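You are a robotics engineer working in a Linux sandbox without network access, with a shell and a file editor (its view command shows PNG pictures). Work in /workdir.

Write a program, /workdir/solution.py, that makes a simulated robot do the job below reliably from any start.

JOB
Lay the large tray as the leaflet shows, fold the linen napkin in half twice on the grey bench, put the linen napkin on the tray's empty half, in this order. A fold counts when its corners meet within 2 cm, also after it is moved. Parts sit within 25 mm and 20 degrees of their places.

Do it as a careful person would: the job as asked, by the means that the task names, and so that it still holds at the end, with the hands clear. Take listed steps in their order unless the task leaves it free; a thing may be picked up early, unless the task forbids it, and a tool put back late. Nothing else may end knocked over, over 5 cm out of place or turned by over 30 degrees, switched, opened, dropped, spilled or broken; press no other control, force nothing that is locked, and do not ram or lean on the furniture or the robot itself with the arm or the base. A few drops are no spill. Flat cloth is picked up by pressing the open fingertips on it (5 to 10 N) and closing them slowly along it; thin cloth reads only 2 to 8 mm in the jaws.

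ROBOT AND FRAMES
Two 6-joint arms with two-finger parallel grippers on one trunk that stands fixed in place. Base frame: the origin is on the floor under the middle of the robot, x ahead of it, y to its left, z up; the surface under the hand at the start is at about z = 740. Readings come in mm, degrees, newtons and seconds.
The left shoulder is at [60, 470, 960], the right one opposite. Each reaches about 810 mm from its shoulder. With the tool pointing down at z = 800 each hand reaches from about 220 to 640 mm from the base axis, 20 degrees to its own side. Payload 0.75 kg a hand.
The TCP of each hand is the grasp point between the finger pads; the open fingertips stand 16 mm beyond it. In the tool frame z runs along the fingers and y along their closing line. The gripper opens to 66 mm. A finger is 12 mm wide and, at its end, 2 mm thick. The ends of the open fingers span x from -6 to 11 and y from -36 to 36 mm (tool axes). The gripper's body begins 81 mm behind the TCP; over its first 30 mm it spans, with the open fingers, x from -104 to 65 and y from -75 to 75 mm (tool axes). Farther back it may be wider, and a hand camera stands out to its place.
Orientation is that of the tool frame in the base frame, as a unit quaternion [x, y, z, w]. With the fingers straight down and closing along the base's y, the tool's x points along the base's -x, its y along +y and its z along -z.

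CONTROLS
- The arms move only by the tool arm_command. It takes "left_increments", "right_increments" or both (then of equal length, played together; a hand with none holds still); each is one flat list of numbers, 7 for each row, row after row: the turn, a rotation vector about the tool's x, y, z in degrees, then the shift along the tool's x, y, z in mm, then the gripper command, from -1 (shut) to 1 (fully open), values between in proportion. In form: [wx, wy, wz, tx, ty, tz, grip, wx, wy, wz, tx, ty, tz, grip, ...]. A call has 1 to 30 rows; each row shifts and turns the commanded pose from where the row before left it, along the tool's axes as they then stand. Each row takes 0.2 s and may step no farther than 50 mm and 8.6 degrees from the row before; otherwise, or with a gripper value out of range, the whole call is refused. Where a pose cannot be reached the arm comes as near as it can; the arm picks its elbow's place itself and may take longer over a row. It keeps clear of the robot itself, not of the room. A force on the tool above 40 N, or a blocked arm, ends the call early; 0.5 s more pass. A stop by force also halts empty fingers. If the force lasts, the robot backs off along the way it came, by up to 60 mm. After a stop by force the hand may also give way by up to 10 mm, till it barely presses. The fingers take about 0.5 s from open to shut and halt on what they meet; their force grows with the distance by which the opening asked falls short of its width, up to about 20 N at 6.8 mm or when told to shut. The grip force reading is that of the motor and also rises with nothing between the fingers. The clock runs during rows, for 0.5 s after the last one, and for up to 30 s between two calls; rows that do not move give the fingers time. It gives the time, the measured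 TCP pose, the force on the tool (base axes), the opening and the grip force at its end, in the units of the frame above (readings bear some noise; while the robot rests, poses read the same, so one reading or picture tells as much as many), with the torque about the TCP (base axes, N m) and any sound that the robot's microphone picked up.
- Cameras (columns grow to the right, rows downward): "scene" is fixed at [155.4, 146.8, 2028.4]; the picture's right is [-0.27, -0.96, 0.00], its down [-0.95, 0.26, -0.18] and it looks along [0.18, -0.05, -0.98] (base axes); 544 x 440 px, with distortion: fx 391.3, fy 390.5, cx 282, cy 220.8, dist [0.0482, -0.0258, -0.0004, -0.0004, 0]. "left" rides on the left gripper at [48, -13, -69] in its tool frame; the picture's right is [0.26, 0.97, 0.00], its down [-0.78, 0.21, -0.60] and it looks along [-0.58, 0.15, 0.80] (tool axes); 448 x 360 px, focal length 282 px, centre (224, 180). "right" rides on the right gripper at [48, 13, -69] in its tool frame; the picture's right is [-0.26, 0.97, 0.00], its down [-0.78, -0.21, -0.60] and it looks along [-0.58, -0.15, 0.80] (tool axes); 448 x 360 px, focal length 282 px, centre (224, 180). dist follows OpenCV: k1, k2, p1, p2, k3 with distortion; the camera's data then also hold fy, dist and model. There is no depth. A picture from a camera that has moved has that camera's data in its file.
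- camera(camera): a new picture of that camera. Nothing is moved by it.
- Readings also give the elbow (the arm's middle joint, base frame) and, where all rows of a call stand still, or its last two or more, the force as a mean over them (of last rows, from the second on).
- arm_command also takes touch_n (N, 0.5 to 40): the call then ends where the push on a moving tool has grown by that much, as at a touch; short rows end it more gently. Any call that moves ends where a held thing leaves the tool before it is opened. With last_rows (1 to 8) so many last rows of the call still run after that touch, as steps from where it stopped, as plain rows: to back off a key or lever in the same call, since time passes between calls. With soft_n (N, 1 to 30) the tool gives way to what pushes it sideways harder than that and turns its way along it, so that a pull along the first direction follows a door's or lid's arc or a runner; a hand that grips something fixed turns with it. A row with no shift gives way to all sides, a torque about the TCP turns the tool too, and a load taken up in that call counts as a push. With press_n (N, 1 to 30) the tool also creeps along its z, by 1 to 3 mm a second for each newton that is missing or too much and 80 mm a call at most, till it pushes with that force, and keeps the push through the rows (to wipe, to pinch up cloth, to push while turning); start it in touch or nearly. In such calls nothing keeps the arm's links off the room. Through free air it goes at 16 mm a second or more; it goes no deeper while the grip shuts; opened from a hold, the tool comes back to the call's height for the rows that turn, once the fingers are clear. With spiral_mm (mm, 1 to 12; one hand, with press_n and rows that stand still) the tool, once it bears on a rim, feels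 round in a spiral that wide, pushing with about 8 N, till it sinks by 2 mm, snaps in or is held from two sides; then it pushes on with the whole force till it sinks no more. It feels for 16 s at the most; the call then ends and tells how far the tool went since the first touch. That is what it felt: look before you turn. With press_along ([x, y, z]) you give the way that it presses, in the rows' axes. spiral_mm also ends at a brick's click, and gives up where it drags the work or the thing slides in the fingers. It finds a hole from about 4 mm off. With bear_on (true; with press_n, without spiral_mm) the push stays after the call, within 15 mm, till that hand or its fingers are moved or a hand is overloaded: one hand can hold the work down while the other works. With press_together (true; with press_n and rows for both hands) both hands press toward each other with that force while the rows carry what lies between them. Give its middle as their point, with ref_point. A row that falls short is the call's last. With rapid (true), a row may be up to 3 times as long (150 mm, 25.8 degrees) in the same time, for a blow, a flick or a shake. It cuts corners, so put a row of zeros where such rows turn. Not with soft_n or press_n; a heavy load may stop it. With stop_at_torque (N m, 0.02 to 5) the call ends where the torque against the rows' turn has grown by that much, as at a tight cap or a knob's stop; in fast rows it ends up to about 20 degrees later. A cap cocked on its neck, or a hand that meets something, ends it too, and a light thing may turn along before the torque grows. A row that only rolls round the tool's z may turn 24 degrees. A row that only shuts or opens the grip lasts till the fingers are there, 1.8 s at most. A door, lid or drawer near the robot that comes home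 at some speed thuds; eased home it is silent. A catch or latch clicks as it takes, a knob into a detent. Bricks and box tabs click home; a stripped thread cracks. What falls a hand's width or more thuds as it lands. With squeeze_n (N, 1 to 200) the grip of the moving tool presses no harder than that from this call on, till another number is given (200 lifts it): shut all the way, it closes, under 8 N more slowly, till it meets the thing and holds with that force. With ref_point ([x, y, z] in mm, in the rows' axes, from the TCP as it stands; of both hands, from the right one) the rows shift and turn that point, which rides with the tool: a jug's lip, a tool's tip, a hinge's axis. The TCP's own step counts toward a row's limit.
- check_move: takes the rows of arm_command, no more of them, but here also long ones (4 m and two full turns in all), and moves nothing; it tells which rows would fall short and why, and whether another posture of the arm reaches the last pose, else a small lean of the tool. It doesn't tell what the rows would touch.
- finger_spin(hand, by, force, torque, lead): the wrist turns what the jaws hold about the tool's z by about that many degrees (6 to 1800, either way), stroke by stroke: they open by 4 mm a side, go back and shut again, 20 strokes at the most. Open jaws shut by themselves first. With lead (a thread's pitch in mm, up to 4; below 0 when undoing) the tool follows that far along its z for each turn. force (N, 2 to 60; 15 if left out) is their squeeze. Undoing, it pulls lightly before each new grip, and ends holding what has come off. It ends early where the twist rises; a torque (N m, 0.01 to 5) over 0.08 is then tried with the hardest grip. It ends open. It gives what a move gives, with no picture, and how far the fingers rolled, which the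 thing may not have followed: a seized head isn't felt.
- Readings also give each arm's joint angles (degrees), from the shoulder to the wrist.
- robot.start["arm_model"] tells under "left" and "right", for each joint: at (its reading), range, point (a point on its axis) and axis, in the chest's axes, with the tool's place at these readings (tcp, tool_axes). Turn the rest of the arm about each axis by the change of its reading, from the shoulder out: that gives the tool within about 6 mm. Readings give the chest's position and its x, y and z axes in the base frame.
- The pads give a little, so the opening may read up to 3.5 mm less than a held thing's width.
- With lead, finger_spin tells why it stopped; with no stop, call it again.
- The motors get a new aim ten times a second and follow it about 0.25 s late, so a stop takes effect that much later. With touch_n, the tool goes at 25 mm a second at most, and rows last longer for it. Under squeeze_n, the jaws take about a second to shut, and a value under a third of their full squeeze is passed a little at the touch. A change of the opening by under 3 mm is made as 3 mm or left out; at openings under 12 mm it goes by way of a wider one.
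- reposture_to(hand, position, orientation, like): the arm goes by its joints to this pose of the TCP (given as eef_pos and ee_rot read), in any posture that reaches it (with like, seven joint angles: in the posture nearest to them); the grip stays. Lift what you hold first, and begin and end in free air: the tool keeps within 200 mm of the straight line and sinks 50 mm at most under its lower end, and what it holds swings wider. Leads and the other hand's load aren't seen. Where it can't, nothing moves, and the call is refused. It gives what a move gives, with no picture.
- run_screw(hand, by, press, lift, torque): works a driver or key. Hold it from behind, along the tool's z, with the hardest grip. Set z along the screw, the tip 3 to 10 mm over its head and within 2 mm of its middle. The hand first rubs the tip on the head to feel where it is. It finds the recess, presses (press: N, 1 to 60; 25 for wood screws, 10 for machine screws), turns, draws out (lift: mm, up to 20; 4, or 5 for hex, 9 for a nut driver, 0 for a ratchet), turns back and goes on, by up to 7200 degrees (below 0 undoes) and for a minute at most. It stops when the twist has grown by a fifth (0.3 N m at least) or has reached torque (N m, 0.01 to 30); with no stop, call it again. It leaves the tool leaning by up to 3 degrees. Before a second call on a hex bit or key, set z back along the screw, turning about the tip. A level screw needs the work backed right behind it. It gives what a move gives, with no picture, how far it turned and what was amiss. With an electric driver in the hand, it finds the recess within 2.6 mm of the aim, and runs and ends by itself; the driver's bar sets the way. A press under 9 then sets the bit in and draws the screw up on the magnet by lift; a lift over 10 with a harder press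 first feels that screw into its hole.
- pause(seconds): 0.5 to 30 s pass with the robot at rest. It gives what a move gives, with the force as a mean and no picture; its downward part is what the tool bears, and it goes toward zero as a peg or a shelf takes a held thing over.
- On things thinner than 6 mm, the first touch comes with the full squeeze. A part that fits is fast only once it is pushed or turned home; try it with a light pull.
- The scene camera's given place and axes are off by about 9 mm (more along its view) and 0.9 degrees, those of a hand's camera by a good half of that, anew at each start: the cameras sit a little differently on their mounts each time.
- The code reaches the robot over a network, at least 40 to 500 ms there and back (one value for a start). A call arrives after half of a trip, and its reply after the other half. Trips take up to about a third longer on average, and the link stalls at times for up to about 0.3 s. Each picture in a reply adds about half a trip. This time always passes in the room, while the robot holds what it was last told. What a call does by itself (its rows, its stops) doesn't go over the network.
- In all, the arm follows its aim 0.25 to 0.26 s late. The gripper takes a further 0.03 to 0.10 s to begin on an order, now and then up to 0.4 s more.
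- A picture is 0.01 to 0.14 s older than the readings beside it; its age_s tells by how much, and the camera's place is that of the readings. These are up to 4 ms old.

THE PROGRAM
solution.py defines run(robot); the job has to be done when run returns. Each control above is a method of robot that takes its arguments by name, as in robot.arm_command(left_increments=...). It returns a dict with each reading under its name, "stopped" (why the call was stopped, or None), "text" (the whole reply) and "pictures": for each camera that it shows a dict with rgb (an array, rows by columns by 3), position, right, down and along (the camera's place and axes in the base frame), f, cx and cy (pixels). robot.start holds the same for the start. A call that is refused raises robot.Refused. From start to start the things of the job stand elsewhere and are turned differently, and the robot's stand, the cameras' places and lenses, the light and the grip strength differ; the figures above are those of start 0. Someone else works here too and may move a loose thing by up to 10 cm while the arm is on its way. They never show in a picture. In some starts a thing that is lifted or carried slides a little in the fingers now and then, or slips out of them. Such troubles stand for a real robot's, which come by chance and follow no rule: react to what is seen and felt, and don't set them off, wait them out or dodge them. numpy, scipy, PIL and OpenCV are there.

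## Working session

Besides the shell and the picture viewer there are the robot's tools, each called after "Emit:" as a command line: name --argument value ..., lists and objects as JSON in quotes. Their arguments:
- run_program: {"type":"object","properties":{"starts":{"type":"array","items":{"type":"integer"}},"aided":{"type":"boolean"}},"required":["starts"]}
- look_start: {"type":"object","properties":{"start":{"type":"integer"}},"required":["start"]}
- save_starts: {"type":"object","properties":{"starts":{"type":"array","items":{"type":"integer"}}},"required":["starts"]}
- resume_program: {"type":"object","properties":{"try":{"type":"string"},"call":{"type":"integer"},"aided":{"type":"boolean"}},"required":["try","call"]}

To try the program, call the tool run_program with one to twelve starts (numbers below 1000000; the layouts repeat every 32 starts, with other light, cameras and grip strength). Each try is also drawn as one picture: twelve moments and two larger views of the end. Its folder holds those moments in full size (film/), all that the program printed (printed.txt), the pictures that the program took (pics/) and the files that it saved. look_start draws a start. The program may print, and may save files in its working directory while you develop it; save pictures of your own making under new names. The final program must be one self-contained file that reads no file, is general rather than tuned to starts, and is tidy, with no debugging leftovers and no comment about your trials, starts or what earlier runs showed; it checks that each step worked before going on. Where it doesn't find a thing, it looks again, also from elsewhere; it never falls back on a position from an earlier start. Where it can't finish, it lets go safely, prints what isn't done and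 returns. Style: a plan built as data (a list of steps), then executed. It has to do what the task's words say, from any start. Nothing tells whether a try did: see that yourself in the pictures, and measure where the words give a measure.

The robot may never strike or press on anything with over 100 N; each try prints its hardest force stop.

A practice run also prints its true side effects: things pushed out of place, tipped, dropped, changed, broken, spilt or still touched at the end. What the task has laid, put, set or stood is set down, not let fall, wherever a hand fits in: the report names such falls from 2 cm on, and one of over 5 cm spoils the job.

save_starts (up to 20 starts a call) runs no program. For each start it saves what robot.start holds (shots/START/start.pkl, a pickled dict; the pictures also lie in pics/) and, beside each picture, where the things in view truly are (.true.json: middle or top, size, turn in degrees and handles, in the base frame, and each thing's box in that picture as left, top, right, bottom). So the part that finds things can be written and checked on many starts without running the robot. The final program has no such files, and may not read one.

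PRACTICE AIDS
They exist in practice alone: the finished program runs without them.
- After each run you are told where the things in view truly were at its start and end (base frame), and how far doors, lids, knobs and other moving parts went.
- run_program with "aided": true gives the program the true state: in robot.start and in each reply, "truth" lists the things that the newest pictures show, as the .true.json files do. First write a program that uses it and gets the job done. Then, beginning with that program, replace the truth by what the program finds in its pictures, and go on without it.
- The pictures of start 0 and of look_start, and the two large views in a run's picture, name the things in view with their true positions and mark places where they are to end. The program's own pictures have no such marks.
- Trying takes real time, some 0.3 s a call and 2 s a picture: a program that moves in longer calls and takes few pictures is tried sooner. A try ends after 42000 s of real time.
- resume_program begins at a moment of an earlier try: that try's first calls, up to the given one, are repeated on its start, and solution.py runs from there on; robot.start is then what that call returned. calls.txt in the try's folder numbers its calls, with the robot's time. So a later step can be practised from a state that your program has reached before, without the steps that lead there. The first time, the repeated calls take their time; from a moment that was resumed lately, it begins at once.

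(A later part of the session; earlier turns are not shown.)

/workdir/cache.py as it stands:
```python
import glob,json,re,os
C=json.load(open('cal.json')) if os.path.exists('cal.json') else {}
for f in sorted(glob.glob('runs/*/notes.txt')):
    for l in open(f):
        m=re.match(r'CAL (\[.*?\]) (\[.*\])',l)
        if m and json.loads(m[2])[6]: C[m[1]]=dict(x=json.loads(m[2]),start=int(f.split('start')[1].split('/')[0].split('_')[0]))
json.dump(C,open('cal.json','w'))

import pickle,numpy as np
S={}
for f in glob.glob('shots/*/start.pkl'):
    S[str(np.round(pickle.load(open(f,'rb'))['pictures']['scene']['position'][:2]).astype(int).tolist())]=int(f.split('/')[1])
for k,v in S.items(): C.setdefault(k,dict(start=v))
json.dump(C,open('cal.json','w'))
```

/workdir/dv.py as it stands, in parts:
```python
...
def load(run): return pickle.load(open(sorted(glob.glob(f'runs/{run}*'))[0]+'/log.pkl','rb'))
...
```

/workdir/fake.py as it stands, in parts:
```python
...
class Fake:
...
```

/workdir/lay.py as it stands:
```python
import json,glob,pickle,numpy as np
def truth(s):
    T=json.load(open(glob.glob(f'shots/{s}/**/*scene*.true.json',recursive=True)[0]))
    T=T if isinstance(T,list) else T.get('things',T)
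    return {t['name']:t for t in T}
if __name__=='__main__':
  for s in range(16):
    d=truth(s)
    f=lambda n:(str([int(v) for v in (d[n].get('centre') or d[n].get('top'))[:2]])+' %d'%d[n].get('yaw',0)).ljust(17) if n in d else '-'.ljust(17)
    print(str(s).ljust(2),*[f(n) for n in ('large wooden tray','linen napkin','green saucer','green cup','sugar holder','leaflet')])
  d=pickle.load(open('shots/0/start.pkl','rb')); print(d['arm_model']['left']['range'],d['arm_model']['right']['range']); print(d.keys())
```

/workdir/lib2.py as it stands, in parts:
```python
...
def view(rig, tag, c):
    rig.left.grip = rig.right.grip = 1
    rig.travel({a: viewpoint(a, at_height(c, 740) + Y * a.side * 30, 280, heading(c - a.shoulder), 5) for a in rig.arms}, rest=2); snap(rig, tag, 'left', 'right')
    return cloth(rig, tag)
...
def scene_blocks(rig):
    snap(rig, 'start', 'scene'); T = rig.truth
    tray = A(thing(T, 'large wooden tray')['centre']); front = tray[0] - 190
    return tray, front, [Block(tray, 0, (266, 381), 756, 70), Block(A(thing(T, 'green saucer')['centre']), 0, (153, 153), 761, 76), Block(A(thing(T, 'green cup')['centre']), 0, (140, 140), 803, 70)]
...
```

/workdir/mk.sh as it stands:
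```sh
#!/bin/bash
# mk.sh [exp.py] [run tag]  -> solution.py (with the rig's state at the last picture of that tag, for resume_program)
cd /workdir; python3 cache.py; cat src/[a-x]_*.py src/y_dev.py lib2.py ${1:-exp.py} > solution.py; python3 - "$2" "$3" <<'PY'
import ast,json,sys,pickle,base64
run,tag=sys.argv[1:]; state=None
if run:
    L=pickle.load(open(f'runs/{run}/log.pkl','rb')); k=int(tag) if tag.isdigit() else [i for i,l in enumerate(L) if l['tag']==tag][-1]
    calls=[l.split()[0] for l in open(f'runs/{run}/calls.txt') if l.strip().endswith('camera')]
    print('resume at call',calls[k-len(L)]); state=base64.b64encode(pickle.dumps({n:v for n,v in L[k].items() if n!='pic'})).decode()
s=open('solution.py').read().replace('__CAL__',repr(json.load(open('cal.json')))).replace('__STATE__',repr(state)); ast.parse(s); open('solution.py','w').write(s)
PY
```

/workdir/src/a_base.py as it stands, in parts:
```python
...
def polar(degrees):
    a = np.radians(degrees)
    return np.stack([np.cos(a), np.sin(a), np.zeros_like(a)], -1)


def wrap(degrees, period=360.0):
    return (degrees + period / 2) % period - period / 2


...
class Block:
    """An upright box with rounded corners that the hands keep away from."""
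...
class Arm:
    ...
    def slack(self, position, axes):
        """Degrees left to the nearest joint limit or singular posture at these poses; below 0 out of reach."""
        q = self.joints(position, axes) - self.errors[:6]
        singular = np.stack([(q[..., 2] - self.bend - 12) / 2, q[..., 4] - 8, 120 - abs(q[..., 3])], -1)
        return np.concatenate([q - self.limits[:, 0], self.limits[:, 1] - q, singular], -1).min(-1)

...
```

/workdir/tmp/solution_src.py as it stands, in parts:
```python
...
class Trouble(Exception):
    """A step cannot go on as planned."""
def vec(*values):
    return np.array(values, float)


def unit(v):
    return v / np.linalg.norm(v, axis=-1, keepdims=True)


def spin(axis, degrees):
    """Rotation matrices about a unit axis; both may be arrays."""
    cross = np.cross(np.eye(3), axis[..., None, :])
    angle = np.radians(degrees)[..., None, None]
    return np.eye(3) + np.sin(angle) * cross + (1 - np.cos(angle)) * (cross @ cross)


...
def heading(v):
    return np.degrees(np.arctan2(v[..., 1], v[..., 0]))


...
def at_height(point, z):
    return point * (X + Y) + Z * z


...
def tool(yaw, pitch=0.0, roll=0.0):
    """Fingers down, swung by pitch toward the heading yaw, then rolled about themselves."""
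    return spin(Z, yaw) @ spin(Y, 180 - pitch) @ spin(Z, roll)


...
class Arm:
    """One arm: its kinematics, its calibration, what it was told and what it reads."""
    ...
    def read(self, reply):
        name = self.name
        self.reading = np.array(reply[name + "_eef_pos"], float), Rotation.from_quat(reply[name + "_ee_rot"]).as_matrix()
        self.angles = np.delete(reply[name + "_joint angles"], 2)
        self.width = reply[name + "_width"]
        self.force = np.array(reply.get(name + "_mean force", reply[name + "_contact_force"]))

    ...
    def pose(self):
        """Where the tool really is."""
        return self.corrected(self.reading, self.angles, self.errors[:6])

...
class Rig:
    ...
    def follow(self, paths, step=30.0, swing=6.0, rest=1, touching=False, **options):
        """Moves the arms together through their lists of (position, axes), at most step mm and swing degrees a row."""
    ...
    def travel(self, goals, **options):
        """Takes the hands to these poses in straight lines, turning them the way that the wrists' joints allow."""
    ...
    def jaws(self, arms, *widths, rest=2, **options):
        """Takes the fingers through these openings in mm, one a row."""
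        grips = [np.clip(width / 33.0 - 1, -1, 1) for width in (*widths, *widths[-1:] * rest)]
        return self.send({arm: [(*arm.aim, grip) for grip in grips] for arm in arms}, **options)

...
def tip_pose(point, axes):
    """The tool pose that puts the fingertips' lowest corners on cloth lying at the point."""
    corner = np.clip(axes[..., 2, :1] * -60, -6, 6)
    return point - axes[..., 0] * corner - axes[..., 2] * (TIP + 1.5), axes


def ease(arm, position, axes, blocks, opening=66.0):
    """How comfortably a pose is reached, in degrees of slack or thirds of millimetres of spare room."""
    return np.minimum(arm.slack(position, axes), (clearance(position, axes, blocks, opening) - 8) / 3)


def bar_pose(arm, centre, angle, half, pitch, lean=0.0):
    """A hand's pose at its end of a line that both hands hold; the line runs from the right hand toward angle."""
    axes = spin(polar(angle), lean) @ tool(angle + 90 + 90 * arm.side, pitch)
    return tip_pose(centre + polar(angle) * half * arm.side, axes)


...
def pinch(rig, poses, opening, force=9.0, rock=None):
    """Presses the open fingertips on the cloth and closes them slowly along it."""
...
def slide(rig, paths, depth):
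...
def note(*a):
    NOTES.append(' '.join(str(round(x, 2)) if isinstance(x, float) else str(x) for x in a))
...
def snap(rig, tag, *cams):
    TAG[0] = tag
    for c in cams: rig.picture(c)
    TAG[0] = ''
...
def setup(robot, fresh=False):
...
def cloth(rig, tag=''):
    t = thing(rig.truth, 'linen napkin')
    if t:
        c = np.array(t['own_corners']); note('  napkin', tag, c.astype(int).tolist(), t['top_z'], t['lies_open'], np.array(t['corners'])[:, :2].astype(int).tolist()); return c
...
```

View /workdir/tmp/a.png

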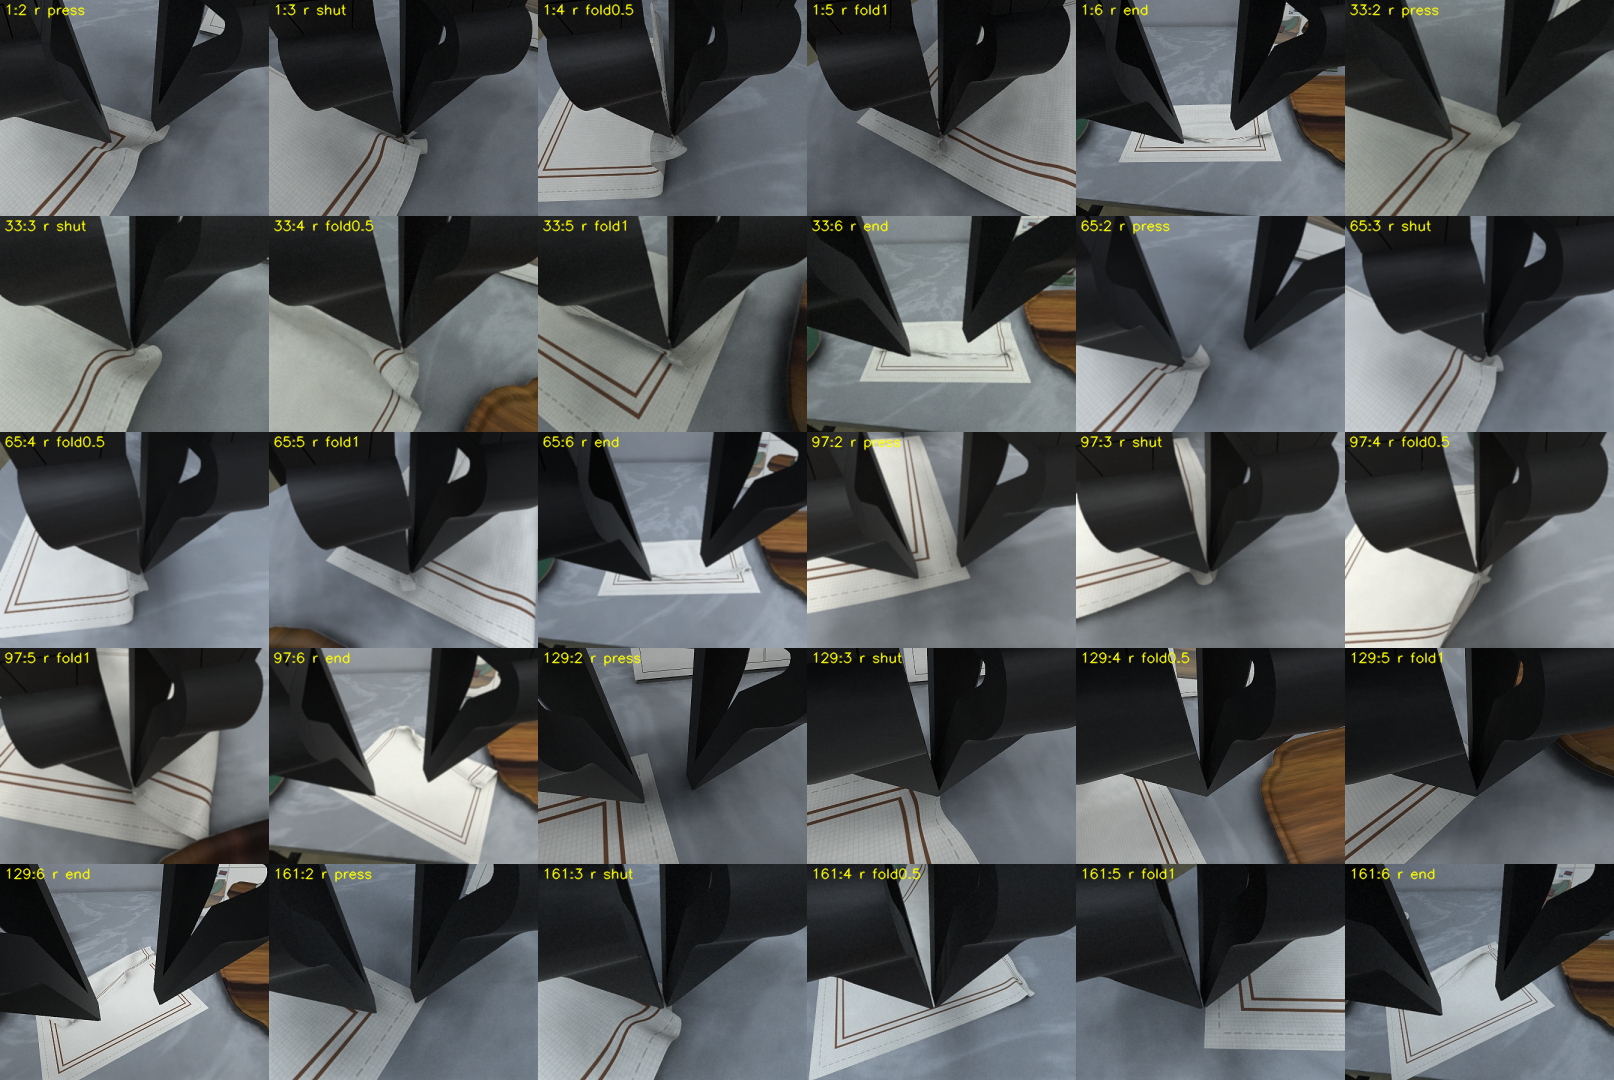

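```bash
cd /workdir; cp exp.py exp22.py; cat > exp.py <<'E'
def grip_pose(point, yaw, pitch, out=X, bias=0., ahead=X, lean=0.):
    """bias lowers the finger on the side `out`; lean lets the body lead toward `ahead`"""
    return tip_pose(point, spin(np.cross(Z, ahead), lean) @ spin(np.cross(Z, out), bias) @ tool(yaw, pitch))
def choose(a, yaw, keys, blocks, like=4):
    ps = np.arange(0., 43, 4); e = np.min([ease(a, *grip_pose(p, yaw, ps, ahead=d, lean=l), blocks, 30) for p, d, l in keys], 0)
    k = np.argmax(np.minimum(e, 3) - np.abs(ps - like) / 50); note('pitch', a.name, ps[k], e[k])
    if e[k] < 0: raise Trouble('reach')
    return ps[k]
@dev
def run(robot):
    rig = setup(robot); n = rig.start_no
    v = [0, 1, 32, 33, 64, 65, 96, 97, 128, 129, 161, 193].index(n)
    rig.travel({a: (vec(400, a.side * 250, 960), tool(-a.side * 60)) for a in rig.arms})
    tray, front, blocks = scene_blocks(rig); c = cloth(rig)
    diag, size = v % 2 == (v // 6), (v // 2) % 3
    s = [18, 26, 34][size] if diag else [14, 22, 30][size]
    for far in (False, True):
        ids = {rig.left: 3 if far else 0, rig.right: 2 if far else 1}
        d = unit(at_height(c[0] + c[1] - c[2] - c[3], 0)) if not far else d
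        modes = {rig.left: [None, 0, 1.5, 3][(v // 6 * 2 + far) % 4], rig.right: [None, 0, 1.5, 3][(v // 6 * 2 + far + 2) % 4]}
        spec = {}; 
        for a in rig.arms:
            side = np.cross(d, Z) * a.side; e = -d if far else d; corner = at_height(c[ids[a]], 740)
            out = unit(e + side) if diag else e; yaw = heading(-side) + (45 * a.side * (1 if far else -1) if diag else 0)
            w = max(s + 8, 26); inner = s if modes[a] is not None else w + (7 if diag else 4)
            p = corner - out * (inner - w / 2) - (0 if diag else side * 8)
            q = p + d * (280 - s) if far else p + d * 10
            spec[a] = p, yaw, choose(a, yaw, [(p, d, 0), (q + Z * 5, d, 25 * far)], blocks), out, modes[a] or 0, side, inner
        rig.travel({a: grip_pose(k[0] + Z * 70, *k[1:3]) for a, k in spec.items()})
        held = pinch(rig, {a: grip_pose(*k[:5]) for a, k in spec.items()}, w); snap(rig, 'far' if far else 'near', 'left', 'right')
        tips = {a: at_height(a.pose[0] + a.pose[1][:, 2] * 16 + a.pose[1][:, 0] * np.clip(a.pose[1][2, 0] * -60, -6, 6), 740) for a in rig.arms}
        def go(keys, **o): rig.follow({a: [grip_pose(f(a), *spec[a][1:3], ahead=d, lean=l) for f, l in keys] for a in rig.arms}, **o)
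        go([(lambda a: tips[a] + Z * 25 + d * 10 + spec[a][5] * 2, 0)], step=10); snap(rig, 'up', 'left', 'right'); c = cloth(rig)
        for a in rig.arms:
            r = c[ids[a]] - a.pose[0] - a.pose[1][:, 2] * 16; note('REL', 'diag' if diag else 'along', 's', spec[a][6], 'w', w, 'mode', modes[a], a.name[0], 'far' * far, '->', a.width, np.array([r @ spec[a][3], r @ np.cross(Z, spec[a][3]) * a.side, r[2]]).round().astype(int))
        if not far:
            go([(lambda a: tips[a] + Z * 4 + d * 14 + spec[a][5] * 2, 0)], step=10); rig.jaws(rig.arms, 30); go([(lambda a: tips[a] + Z * 80 + d * 14, 0)], step=15)
            snap(rig, 'x', 'scene'); c = cloth(rig); continue
        if min(a.width for a in rig.arms) < 0.8: return
        end = {a: tips[a] + d * ((c[3 - ids[a]] - tips[a]) @ d - s / 2) + spec[a][5] * 2 for a in rig.arms}
        at = lambda t, z: lambda a: tips[a] + (end[a] - tips[a]) * t + Z * z + spec[a][5] * 2 * (1 - t)
        go([(at(.3, 70), 5), (at(.5, 95), 10), (at(.7, 70), 18), (at(.9, 28), 25), (at(1, 6), 25)], step=16); snap(rig, 'laid', 'left', 'right'); c1 = cloth(rig)
        rig.jaws(rig.arms, 14); go([(lambda a: end[a] + d * (s + 4) + Z * 4, 25), (lambda a: end[a] + d * (s + 4) + Z * 80, 12)], step=10)
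        c2 = view(rig, 'end', (end[rig.left] + end[rig.right]) / 2 - d * 60)
        for a in rig.arms: note('REL laid', a.name[0], *[np.array([r @ d, r @ spec[a][5], r[2]]).round().astype(int) for r in (c1[ids[a]] - end[a], c2[ids[a]] - end[a], c2[3 - ids[a]] - end[a])])
E
cat > fk.py <<'E'
import sys,pickle,glob; sys.argv+=['']; print(open('fake.py').read())
E
cat fake.py; ./mk.sh
```

```text
"""Offline dry run of solution.py's motion with a kinematic stand-in (pictures and truth stay those of the start)."""
import pickle,sys,numpy as np,json,glob
from scipy.spatial.transform import Rotation as R
from lay import truth
class Fake:
    class Refused(Exception): pass
    def __init__(s,n,G):
        s.start=pickle.load(open(f'shots/{n}/start.pkl','rb')); s.start['truth']=list(truth(n).values()); s.G=G; s.t=0; s.calls=0
        s.arms={k:G['Arm'](k,s.start) for k in ('left','right')}; s.p={k:a.reading for k,a in s.arms.items()}; s.grip={k:1 for k in s.arms}
    def reply(s):
        r=dict(stopped=None,time_s=s.t,text='')
        for k,a in s.arms.items():
            q=a.joints(*s.p[k]); r.update({k+'_eef_pos':s.p[k][0],k+'_ee_rot':R.from_matrix(s.p[k][1]).as_quat(),k+'_joint angles':np.insert(q,2,0),k+'_width':max(1.6,(s.grip[k]+1)*33),k+'_contact_force':[0,0,0],k+'_finger_force':0})
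        return r
    def arm_command(s,**kw):
        s.calls+=1
        for k,a in s.arms.items():
            rows=np.reshape(kw.get(k+'_increments',[]),(-1,7))
            for r in rows:
                assert np.linalg.norm(r[:3])<=8.6 and np.linalg.norm(r[3:6])<=50,r
                p,m=s.p[k]; q0=a.joints(p,m); s.p[k]=p+m@r[3:6],m@R.from_rotvec(np.radians(r[:3])).as_matrix(); s.grip[k]=r[6]
                sl=a.slack(*s.p[k]); dq=np.abs(a.joints(*s.p[k])-q0).max()
                if sl<-1 or dq>40: print('call',s.calls,k,'slack %.1f dq %.0f'%(sl,dq),np.round(s.p[k][0]))
        s.t+=0.5+0.2*max(len(kw.get(k+'_increments',[]))//7 for k in s.arms)
        return s.reply()
    def camera(s,camera): return dict(pictures={camera:s.start['pictures'][camera]},truth=s.start['truth'])
```

```bash
cd /workdir; cat > dry.py <<'E'
import sys,os
from fake import *
for n in sys.argv[1:]:
    G={'__name__':'sol'}; exec(compile(open('solution.py').read(),'solution.py','exec'),G)
    f=Fake(int(n),G); os.chdir('tmp'); G['run'](f); os.chdir('..')
    print(n,'t',round(f.t),'calls',f.calls,' | '.join(x[:300] for x in G['NOTES'] if x.startswith(('pitch','Trace','plan','solo'))))
E
python3 dry.py 0 1 96 97 2>&1 | grep -v '^[0-9]* *\[\|^dict_keys\|^\[\[' | cut -c1-400
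```

```text
CRASH d, 0), (q + Z * 5, d, 25 * far)], blocks), out, modes[a] or 0, side, inner
                      ~~~~~~^^^^^^^^^^^^^^^^^^^^^^^^^^^^^^^^^^^^^^^^^^^^^^^^^^^^^^^
  File "solution.py", line 713, in choose
    if e[k] < 0: raise Trouble('reach')
                 ^^^^^^^^^^^^^^^^^^^^^^
sol.Trouble: reach

0 t 21 calls 11 pitch left 20.0 3.89 | pitch right 16.0 2.95 | pitch left 0.0 -8.99 | Traceback (most recent call last):
  File "solution.py", line 624, in run
    try: main(robot)
         ~~~~^^^^^^^
  File "solution.py", line 734, in run
    spec[a] = p, yaw, choose(a, yaw, [(p, d, 0), (q + Z * 5, d, 25 * far)], blocks), out, modes[a] or 0, side, inner
                      ~~~~~~
CRASH d, 0), (q + Z * 5, d, 25 * far)], blocks), out, modes[a] or 0, side, inner
                      ~~~~~~^^^^^^^^^^^^^^^^^^^^^^^^^^^^^^^^^^^^^^^^^^^^^^^^^^^^^^^
  File "solution.py", line 713, in choose
    if e[k] < 0: raise Trouble('reach')
                 ^^^^^^^^^^^^^^^^^^^^^^
sol.Trouble: reach

1 t 20 calls 11 pitch left 4.0 14.36 | pitch right 4.0 7.07 | pitch left 24.0 -7.46 | Traceback (most recent call last):
  File "solution.py", line 624, in run
    try: main(robot)
         ~~~~^^^^^^^
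  File "solution.py", line 734, in run
    spec[a] = p, yaw, choose(a, yaw, [(p, d, 0), (q + Z * 5, d, 25 * far)], blocks), out, modes[a] or 0, side, inner
                      ~~~~~~
CRASH d, 0), (q + Z * 5, d, 25 * far)], blocks), out, modes[a] or 0, side, inner
                      ~~~~~~^^^^^^^^^^^^^^^^^^^^^^^^^^^^^^^^^^^^^^^^^^^^^^^^^^^^^^^
  File "solution.py", line 713, in choose
    if e[k] < 0: raise Trouble('reach')
                 ^^^^^^^^^^^^^^^^^^^^^^
sol.Trouble: reach

96 t 4 calls 1 pitch left 0.0 -3.83 | Traceback (most recent call last):
  File "solution.py", line 624, in run
    try: main(robot)
         ~~~~^^^^^^^
  File "solution.py", line 734, in run
    spec[a] = p, yaw, choose(a, yaw, [(p, d, 0), (q + Z * 5, d, 25 * far)], blocks), out, modes[a] or 0, side, inner
                      ~~~~~~
CRASH blocks(rig); c = cloth(rig)
                          ~~~~~~~~~~~~^^^^^
  File "solution.py", line 700, in scene_blocks
    tray = A(thing(T, 'large wooden tray')['centre']); front = tray[0] - 190
             ~~~~~~~~~~~~~~~~~~~~~~~~~~~~~^^^^^^^^^^
TypeError: 'NoneType' object is not subscriptable

97 t 4 calls 1 Traceback (most recent call last):
  File "solution.py", line 624, in run
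    try: main(robot)
         ~~~~^^^^^^^
  File "solution.py", line 720, in run
    tray, front, blocks = scene_blocks(rig); c = cloth(rig)
                          ~~~~~~~~~~~~^^^^^
  File "solution.py", line 700, in scene_
```

```bash
cd /workdir; cat lay.py | head -20; python3 - <<'E'
s=open('fake.py').read()
s=s.replace("from lay import truth\n","""import os
def truth(n):
    T={}
    for f in sorted(glob.glob('/workdir/shots/*/**/*.true.json',recursive=True)):
        if int(f.split('/')[3])%32==n%32:
            j=json.load(open(f))
            for t in (j if isinstance(j,list) else j['things']): T.setdefault(t['name'],t)
    return T
""")
open('fake.py','w').write(s)
s=open('exp.py').read()
a=s.index('def choose'); b=s.index('@dev')
s=s[:a]+'''def choose(a, yaw, p, d, blocks, leans=(0,), like=4):
    ps, ls = (v.ravel() for v in np.meshgrid(np.arange(-8., 43, 4), vec(*leans))); e = ease(a, *grip_pose(p, yaw, ps, ahead=d, lean=ls), blocks, 30)
    k = np.argmax(np.minimum(e, 2) - np.abs(ps - like) / 50 + ls / 100); note('pitch', a.name, ps[k], ls[k], e[k])
    if e[k] < 0: raise Trouble('reach')
    return ps[k], ls[k]
'''+s[b:]
s=s.replace("spec[a] = p, yaw, choose(a, yaw, [(p, d, 0), (q + Z * 5, d, 25 * far)], blocks), out, modes[a] or 0, side, inner",
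"P = choose(a, yaw, p, d, blocks)[0]; spec[a] = p, yaw, P, out, modes[a] or 0, side, inner, choose(a, yaw, q + d * s + Z * 4, d, blocks, range(-20, 26, 5) if far else (0,), P)")
s=s.replace("grip_pose(f(a), *spec[a][1:3], ahead=d, lean=l)","grip_pose(f(a), spec[a][1], spec[a][2] + (spec[a][7][0] - spec[a][2]) * l / 25, ahead=d, lean=spec[a][7][1] * l / 25)")
s=s.replace("    for far in (False, True):\n","    for far in (False, True):\n        d = unit(at_height(c[0] + c[1] - c[2] - c[3], 0)) if not far else d\n        if not far and c[0][0] < 280: continue\n")
open('exp.py','w').write(s)
E
./mk.sh; python3 dry.py 0 1 96 97 2>&1 | cut -c1-400 | grep -v '^ '
```

```text
import json,glob,pickle,numpy as np
def truth(s):
    T=json.load(open(glob.glob(f'shots/{s}/**/*scene*.true.json',recursive=True)[0]))
    T=T if isinstance(T,list) else T.get('things',T)
    return {t['name']:t for t in T}
if __name__=='__main__':
  for s in range(16):
    d=truth(s)
    f=lambda n:(str([int(v) for v in (d[n].get('centre') or d[n].get('top'))[:2]])+' %d'%d[n].get('yaw',0)).ljust(17) if n in d else '-'.ljust(17)
    print(str(s).ljust(2),*[f(n) for n in ('large wooden tray','linen napkin','green saucer','green cup','sugar holder','leaflet')])
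  d=pickle.load(open('shots/0/start.pkl','rb')); print(d['arm_model']['left']['range'],d['arm_model']['right']['range']); print(d.keys())
call 6 left slack -1.1 dq 1 [534.  85. 755.]
call 6 left slack -1.3 dq 0 [532.  86. 751.]
call 6 left slack -1.5 dq 0 [531.  86. 748.]
call 6 left slack -1.5 dq 0 [531.  86. 748.]
call 7 left slack -1.5 dq 0 [531.  86. 748.]
call 7 left slack -1.5 dq 0 [531.  86. 748.]
call 7 left slack -1.5 dq 0 [531.  86. 748.]
call 7 left slack -1.5 dq 0 [531.  86. 748.]
call 7 left slack -1.5 dq 0 [531.  86. 748.]
call 7 left slack -1.5 dq 0 [531.  86. 748.]
call 7 left slack -1.5 dq 0 [531.  86. 748.]
call 7 left slack -1.5 dq 0 [531.  86. 748.]
call 7 left slack -1.5 dq 0 [531.  86. 748.]
call 7 left slack -1.5 dq 0 [531.  86. 748.]
0 t 26 calls 12 pitch left 4.0 0.0 1.96 | pitch left 4.0 -20.0 4.13 | pitch right 4.0 0.0 15.18 | pitch right 4.0 -15.0 3.08
CRASH , P, out, modes[a] or 0, side, inner, choose(a, yaw, q + d * s + Z * 4, d, blocks, range(-20, 26, 5) if far else (0,), P)
sol.Trouble: reach

1 t 20 calls 11 pitch left 4.0 0.0 15.35 | pitch left 4.0 0.0 9.7 | pitch right 4.0 0.0 7.07 | pitch right 4.0 0.0 7.6 | pitch left 24.0 0.0 -7.46 | Traceback (most recent call last):
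call 3 left slack -1.9 dq 8 [537.  82. 803.]
call 3 left slack -3.8 dq 4 [536.  83. 792.]
call 3 left slack -3.8 dq 0 [536.  83. 792.]
call 4 left slack -5.7 dq 2 [535.  81. 784.]
call 4 left slack -6.5 dq 1 [535.  79. 777.]
call 4 left slack -7.2 dq 1 [533.  77. 769.]
call 4 left slack -7.2 dq 0 [533.  77. 769.]
call 5 left slack -7.6 dq 0 [534.  81. 765.]
call 5 left slack -7.8 dq 1 [536.  83. 761.]
call 5 left slack -7.8 dq 0 [536.  83. 761.]
call 6 left slack -8.4 dq 1 [534.  82. 759.]
call 6 left slack -8.5 dq 1 [534.  79. 756.]
call 6 left slack -8.6 dq 0 [533.  78. 754.]
call 6 left slack -8.6 dq 0 [533.  78. 754.]
call 7 left slack -8.6 dq 0 [533.  78. 754.]
call 7 left slack -8.6 dq 0 [533.  78. 754.]
call 7 left slack -8.6 dq 0 [533.  78. 754.]
call 7 left slack -8.6 dq 0 [533.  78. 754.]
call 7 left slack -8.6 dq 0 [533.  78. 754.]
call 7 left slack -8.6 dq 0 [533.  78. 754.]
call 7 left slack -8.6 dq 0 [533.  78. 754.]
call 7 left slack -8.6 dq 0 [533.  78. 754.]
call 7 left slack -8.6 dq 0 [533.  78. 754.]
call 7 left slack -8.6 dq 0 [533.  78. 754.]
96 t 26 calls 12 pitch left 8.0 0.0 1.98 | pitch left 8.0 -15.0 4.03 | pitch right 4.0 0.0 10.26 | pitch right 4.0 -10.0 4.53
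CRASH , P, out, modes[a] or 0, side, inner, choose(a, yaw, q + d * s + Z * 4, d, blocks, range(-20, 26, 5) if far else (0,), P)
sol.Trouble: reach

97 t 22 calls 11 pitch left 4.0 0.0 8.28 | pitch left 8.0 0.0 2.28 | pitch right 4.0 0.0 7.07 | pitch right 4.0 0.0 4.42 | pitch left 16.0 0.0 -3.44 | Traceback (most recent call last):
```

```bash
cd /workdir; python3 - <<'E'
s=open('exp.py').read()
s=s.replace("            snap(rig, 'x', 'scene'); c = cloth(rig); continue\n","""            c0 = at_height(c.mean(0), 740); a0 = heading(d) - 90; goal = vec(402, -35, 740); at = lambda a, c, an: bar_pose(a, c + polar(an + 90) * 70, an, 100, 16)
            slide(rig, {a: [at(a, c0, a0), at(a, goal, 90.)] for a in rig.arms}, 8)
            c = view(rig, 'slid', goal); d = -X; continue
""")
s=s.replace("tray, front, blocks = scene_blocks(rig); c = cloth(rig)\n","tray, front, blocks = scene_blocks(rig); c = cloth(rig); blocks[2] = Block(blocks[2].centre, 0, (110, 110), 803, 55)\n")
s=s.replace("a0 = heading(d) - 90;","a0 = wrap(heading(d) - 90);")
s=s.replace("d = unit(at_height(c[0] + c[1] - c[2] - c[3], 0)) if not far else d\n        if not","d = unit(at_height(c[0] + c[1] - c[2] - c[3], 0))\n        if not")
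open('exp.py','w').write(s)
s=open('fake.py').read()
s=s.replace("sl=a.slack(*s.p[k])","a.errors=getattr(s.G['RIG'][0],k).errors*0; sl=a.slack(*s.p[k])").replace("a.errors=getattr(s.G['RIG'][0],k).errors*0; ","").replace("if sl<-1 or dq>40: print(","if (sl<-1 or dq>40) and s.calls not in s.told: s.told.add(s.calls); print(").replace("s.calls=0","s.calls=0; s.told=set()")
open('fake.py','w').write(s)
E
./mk.sh; python3 dry.py 0 1 96 97 2>&1 | cut -c1-400 | grep -v '^ '; grep -n "def slack" -A5 src/a_base.py | head -8; python3 -c "
import json; c=json.load(open('cal.json'))
for v in c.values():
    if v['start'] in (0,96,32,64,128): print(v['start'],[round(x,1) for x in v['x'][:6]])"
```

```text
call 6 left slack -1.1 dq 1 [534.  85. 755.]
call 7 left slack -1.5 dq 0 [531.  86. 748.]
0 t 26 calls 12 pitch left 4.0 0.0 1.96 | pitch left 4.0 -20.0 4.13 | pitch right 4.0 0.0 15.18 | pitch right 4.0 -15.0 3.08
CRASH , P, out, modes[a] or 0, side, inner, choose(a, yaw, q + d * s + Z * 4, d, blocks, range(-20, 26, 5) if far else (0,), P)
sol.Trouble: reach

1 t 31 calls 17 pitch left 4.0 0.0 15.35 | pitch left 4.0 0.0 9.7 | pitch right 4.0 0.0 7.07 | pitch right 4.0 0.0 7.6 | pitch left 24.0 0.0 -7.05 | Traceback (most recent call last):
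call 3 left slack -1.9 dq 8 [537.  82. 803.]
call 4 left slack -5.7 dq 2 [535.  81. 784.]
call 5 left slack -7.6 dq 0 [534.  81. 765.]
call 6 left slack -8.4 dq 1 [534.  82. 759.]
call 7 left slack -8.6 dq 0 [533.  78. 754.]
96 t 26 calls 12 pitch left 8.0 0.0 1.98 | pitch left 8.0 -15.0 4.03 | pitch right 4.0 0.0 10.26 | pitch right 4.0 -10.0 4.53
CRASH , P, out, modes[a] or 0, side, inner, choose(a, yaw, q + d * s + Z * 4, d, blocks, range(-20, 26, 5) if far else (0,), P)
sol.Trouble: reach

97 t 33 calls 17 pitch left 4.0 0.0 8.28 | pitch left 8.0 0.0 2.28 | pitch right 4.0 0.0 7.07 | pitch right 4.0 0.0 4.42 | pitch left 16.0 0.0 -2.23 | Traceback (most recent call last):
216:    def slack(self, position, axes):
217-        """Degrees left to the nearest joint limit or singular posture at these poses; below 0 out of reach."""
218-        q = self.joints(position, axes) - self.errors[:6]
219-        singular = np.stack([(q[..., 2] - self.bend - 12) / 2, q[..., 4] - 8, 120 - abs(q[..., 3])], -1)
220-        return np.concatenate([q - self.limits[:, 0], self.limits[:, 1] - q, singular], -1).min(-1)
221-
64 [-0.4, -0.1, -0.1, -0.1, 1.4, -1.4]
128 [-0.3, -0.2, 0.1, -0.2, 1.4, -1.2]
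0 [-0.3, -0.3, 0.1, -0.1, 1.3, -1.6]
96 [-0.3, -0.1, -0.0, -0.1, 1.3, -1.3]
32 [-0.1, -0.2, 0.1, -0.1, 1.2, -1.4]
```

```bash
cd /workdir; sed -i 's/np.minimum(e, 2) - np.abs(ps - like)/np.minimum(e, 2 if len(leans) > 1 else 9) - np.abs(ps - like)/; s/np.arange(-8., 43, 4), vec/np.arange(-8., 47, 4), vec/' exp.py; ./mk.sh; python3 dry.py 0 96 2>&1 | cut -c1-400 | grep -v '^ '; python3 - <<'E'
from dv import *
import pickle
st=pickle.load(open('shots/0/start.pkl','rb')); a=Arm('left',st)
for yaw in (-90,-60,-45):
  for p in ((535,85),(540,105),(540,140),(520,105)):
    ps=np.arange(0.,47,8); print(yaw,p,a.slack(*tip_pose(vec(*p,740),tool(yaw,ps))).round(0))
E
```

```text
0 t 26 calls 12 pitch left 12.0 0.0 11.08 | pitch left 8.0 -20.0 2.35 | pitch right 4.0 0.0 15.18 | pitch right 4.0 -15.0 3.08
96 t 26 calls 12 pitch left 20.0 0.0 10.12 | pitch left 20.0 -15.0 2.96 | pitch right 4.0 0.0 10.26 | pitch right 4.0 -10.0 4.53
-90 (535, 85) [-9.  1.  7. 11. 12. 13.]
-90 (540, 105) [-3.  4.  9. 12. 14. 14.]
-90 (540, 140) [ 7. 11. 14. 16. 17. 16.]
-90 (520, 105) [ 5. 10. 14. 16. 17. 17.]
-60 (535, 85) [-9.  4. 12. 17. 19. 12.]
-60 (540, 105) [-3.  7. 14. 18. 19. 13.]
-60 (540, 140) [ 7. 13. 18. 22. 18. 14.]
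-60 (520, 105) [ 5. 12. 17. 21. 16. 11.]
-45 (535, 85) [-9.  5. 13. 18. 13. -0.]
-45 (540, 105) [-3.  8. 15. 19. 12.  0.]
-45 (540, 140) [ 7. 13. 19. 22.  9.  1.]
-45 (520, 105) [ 5. 12. 18. 22.  9. -2.]
```

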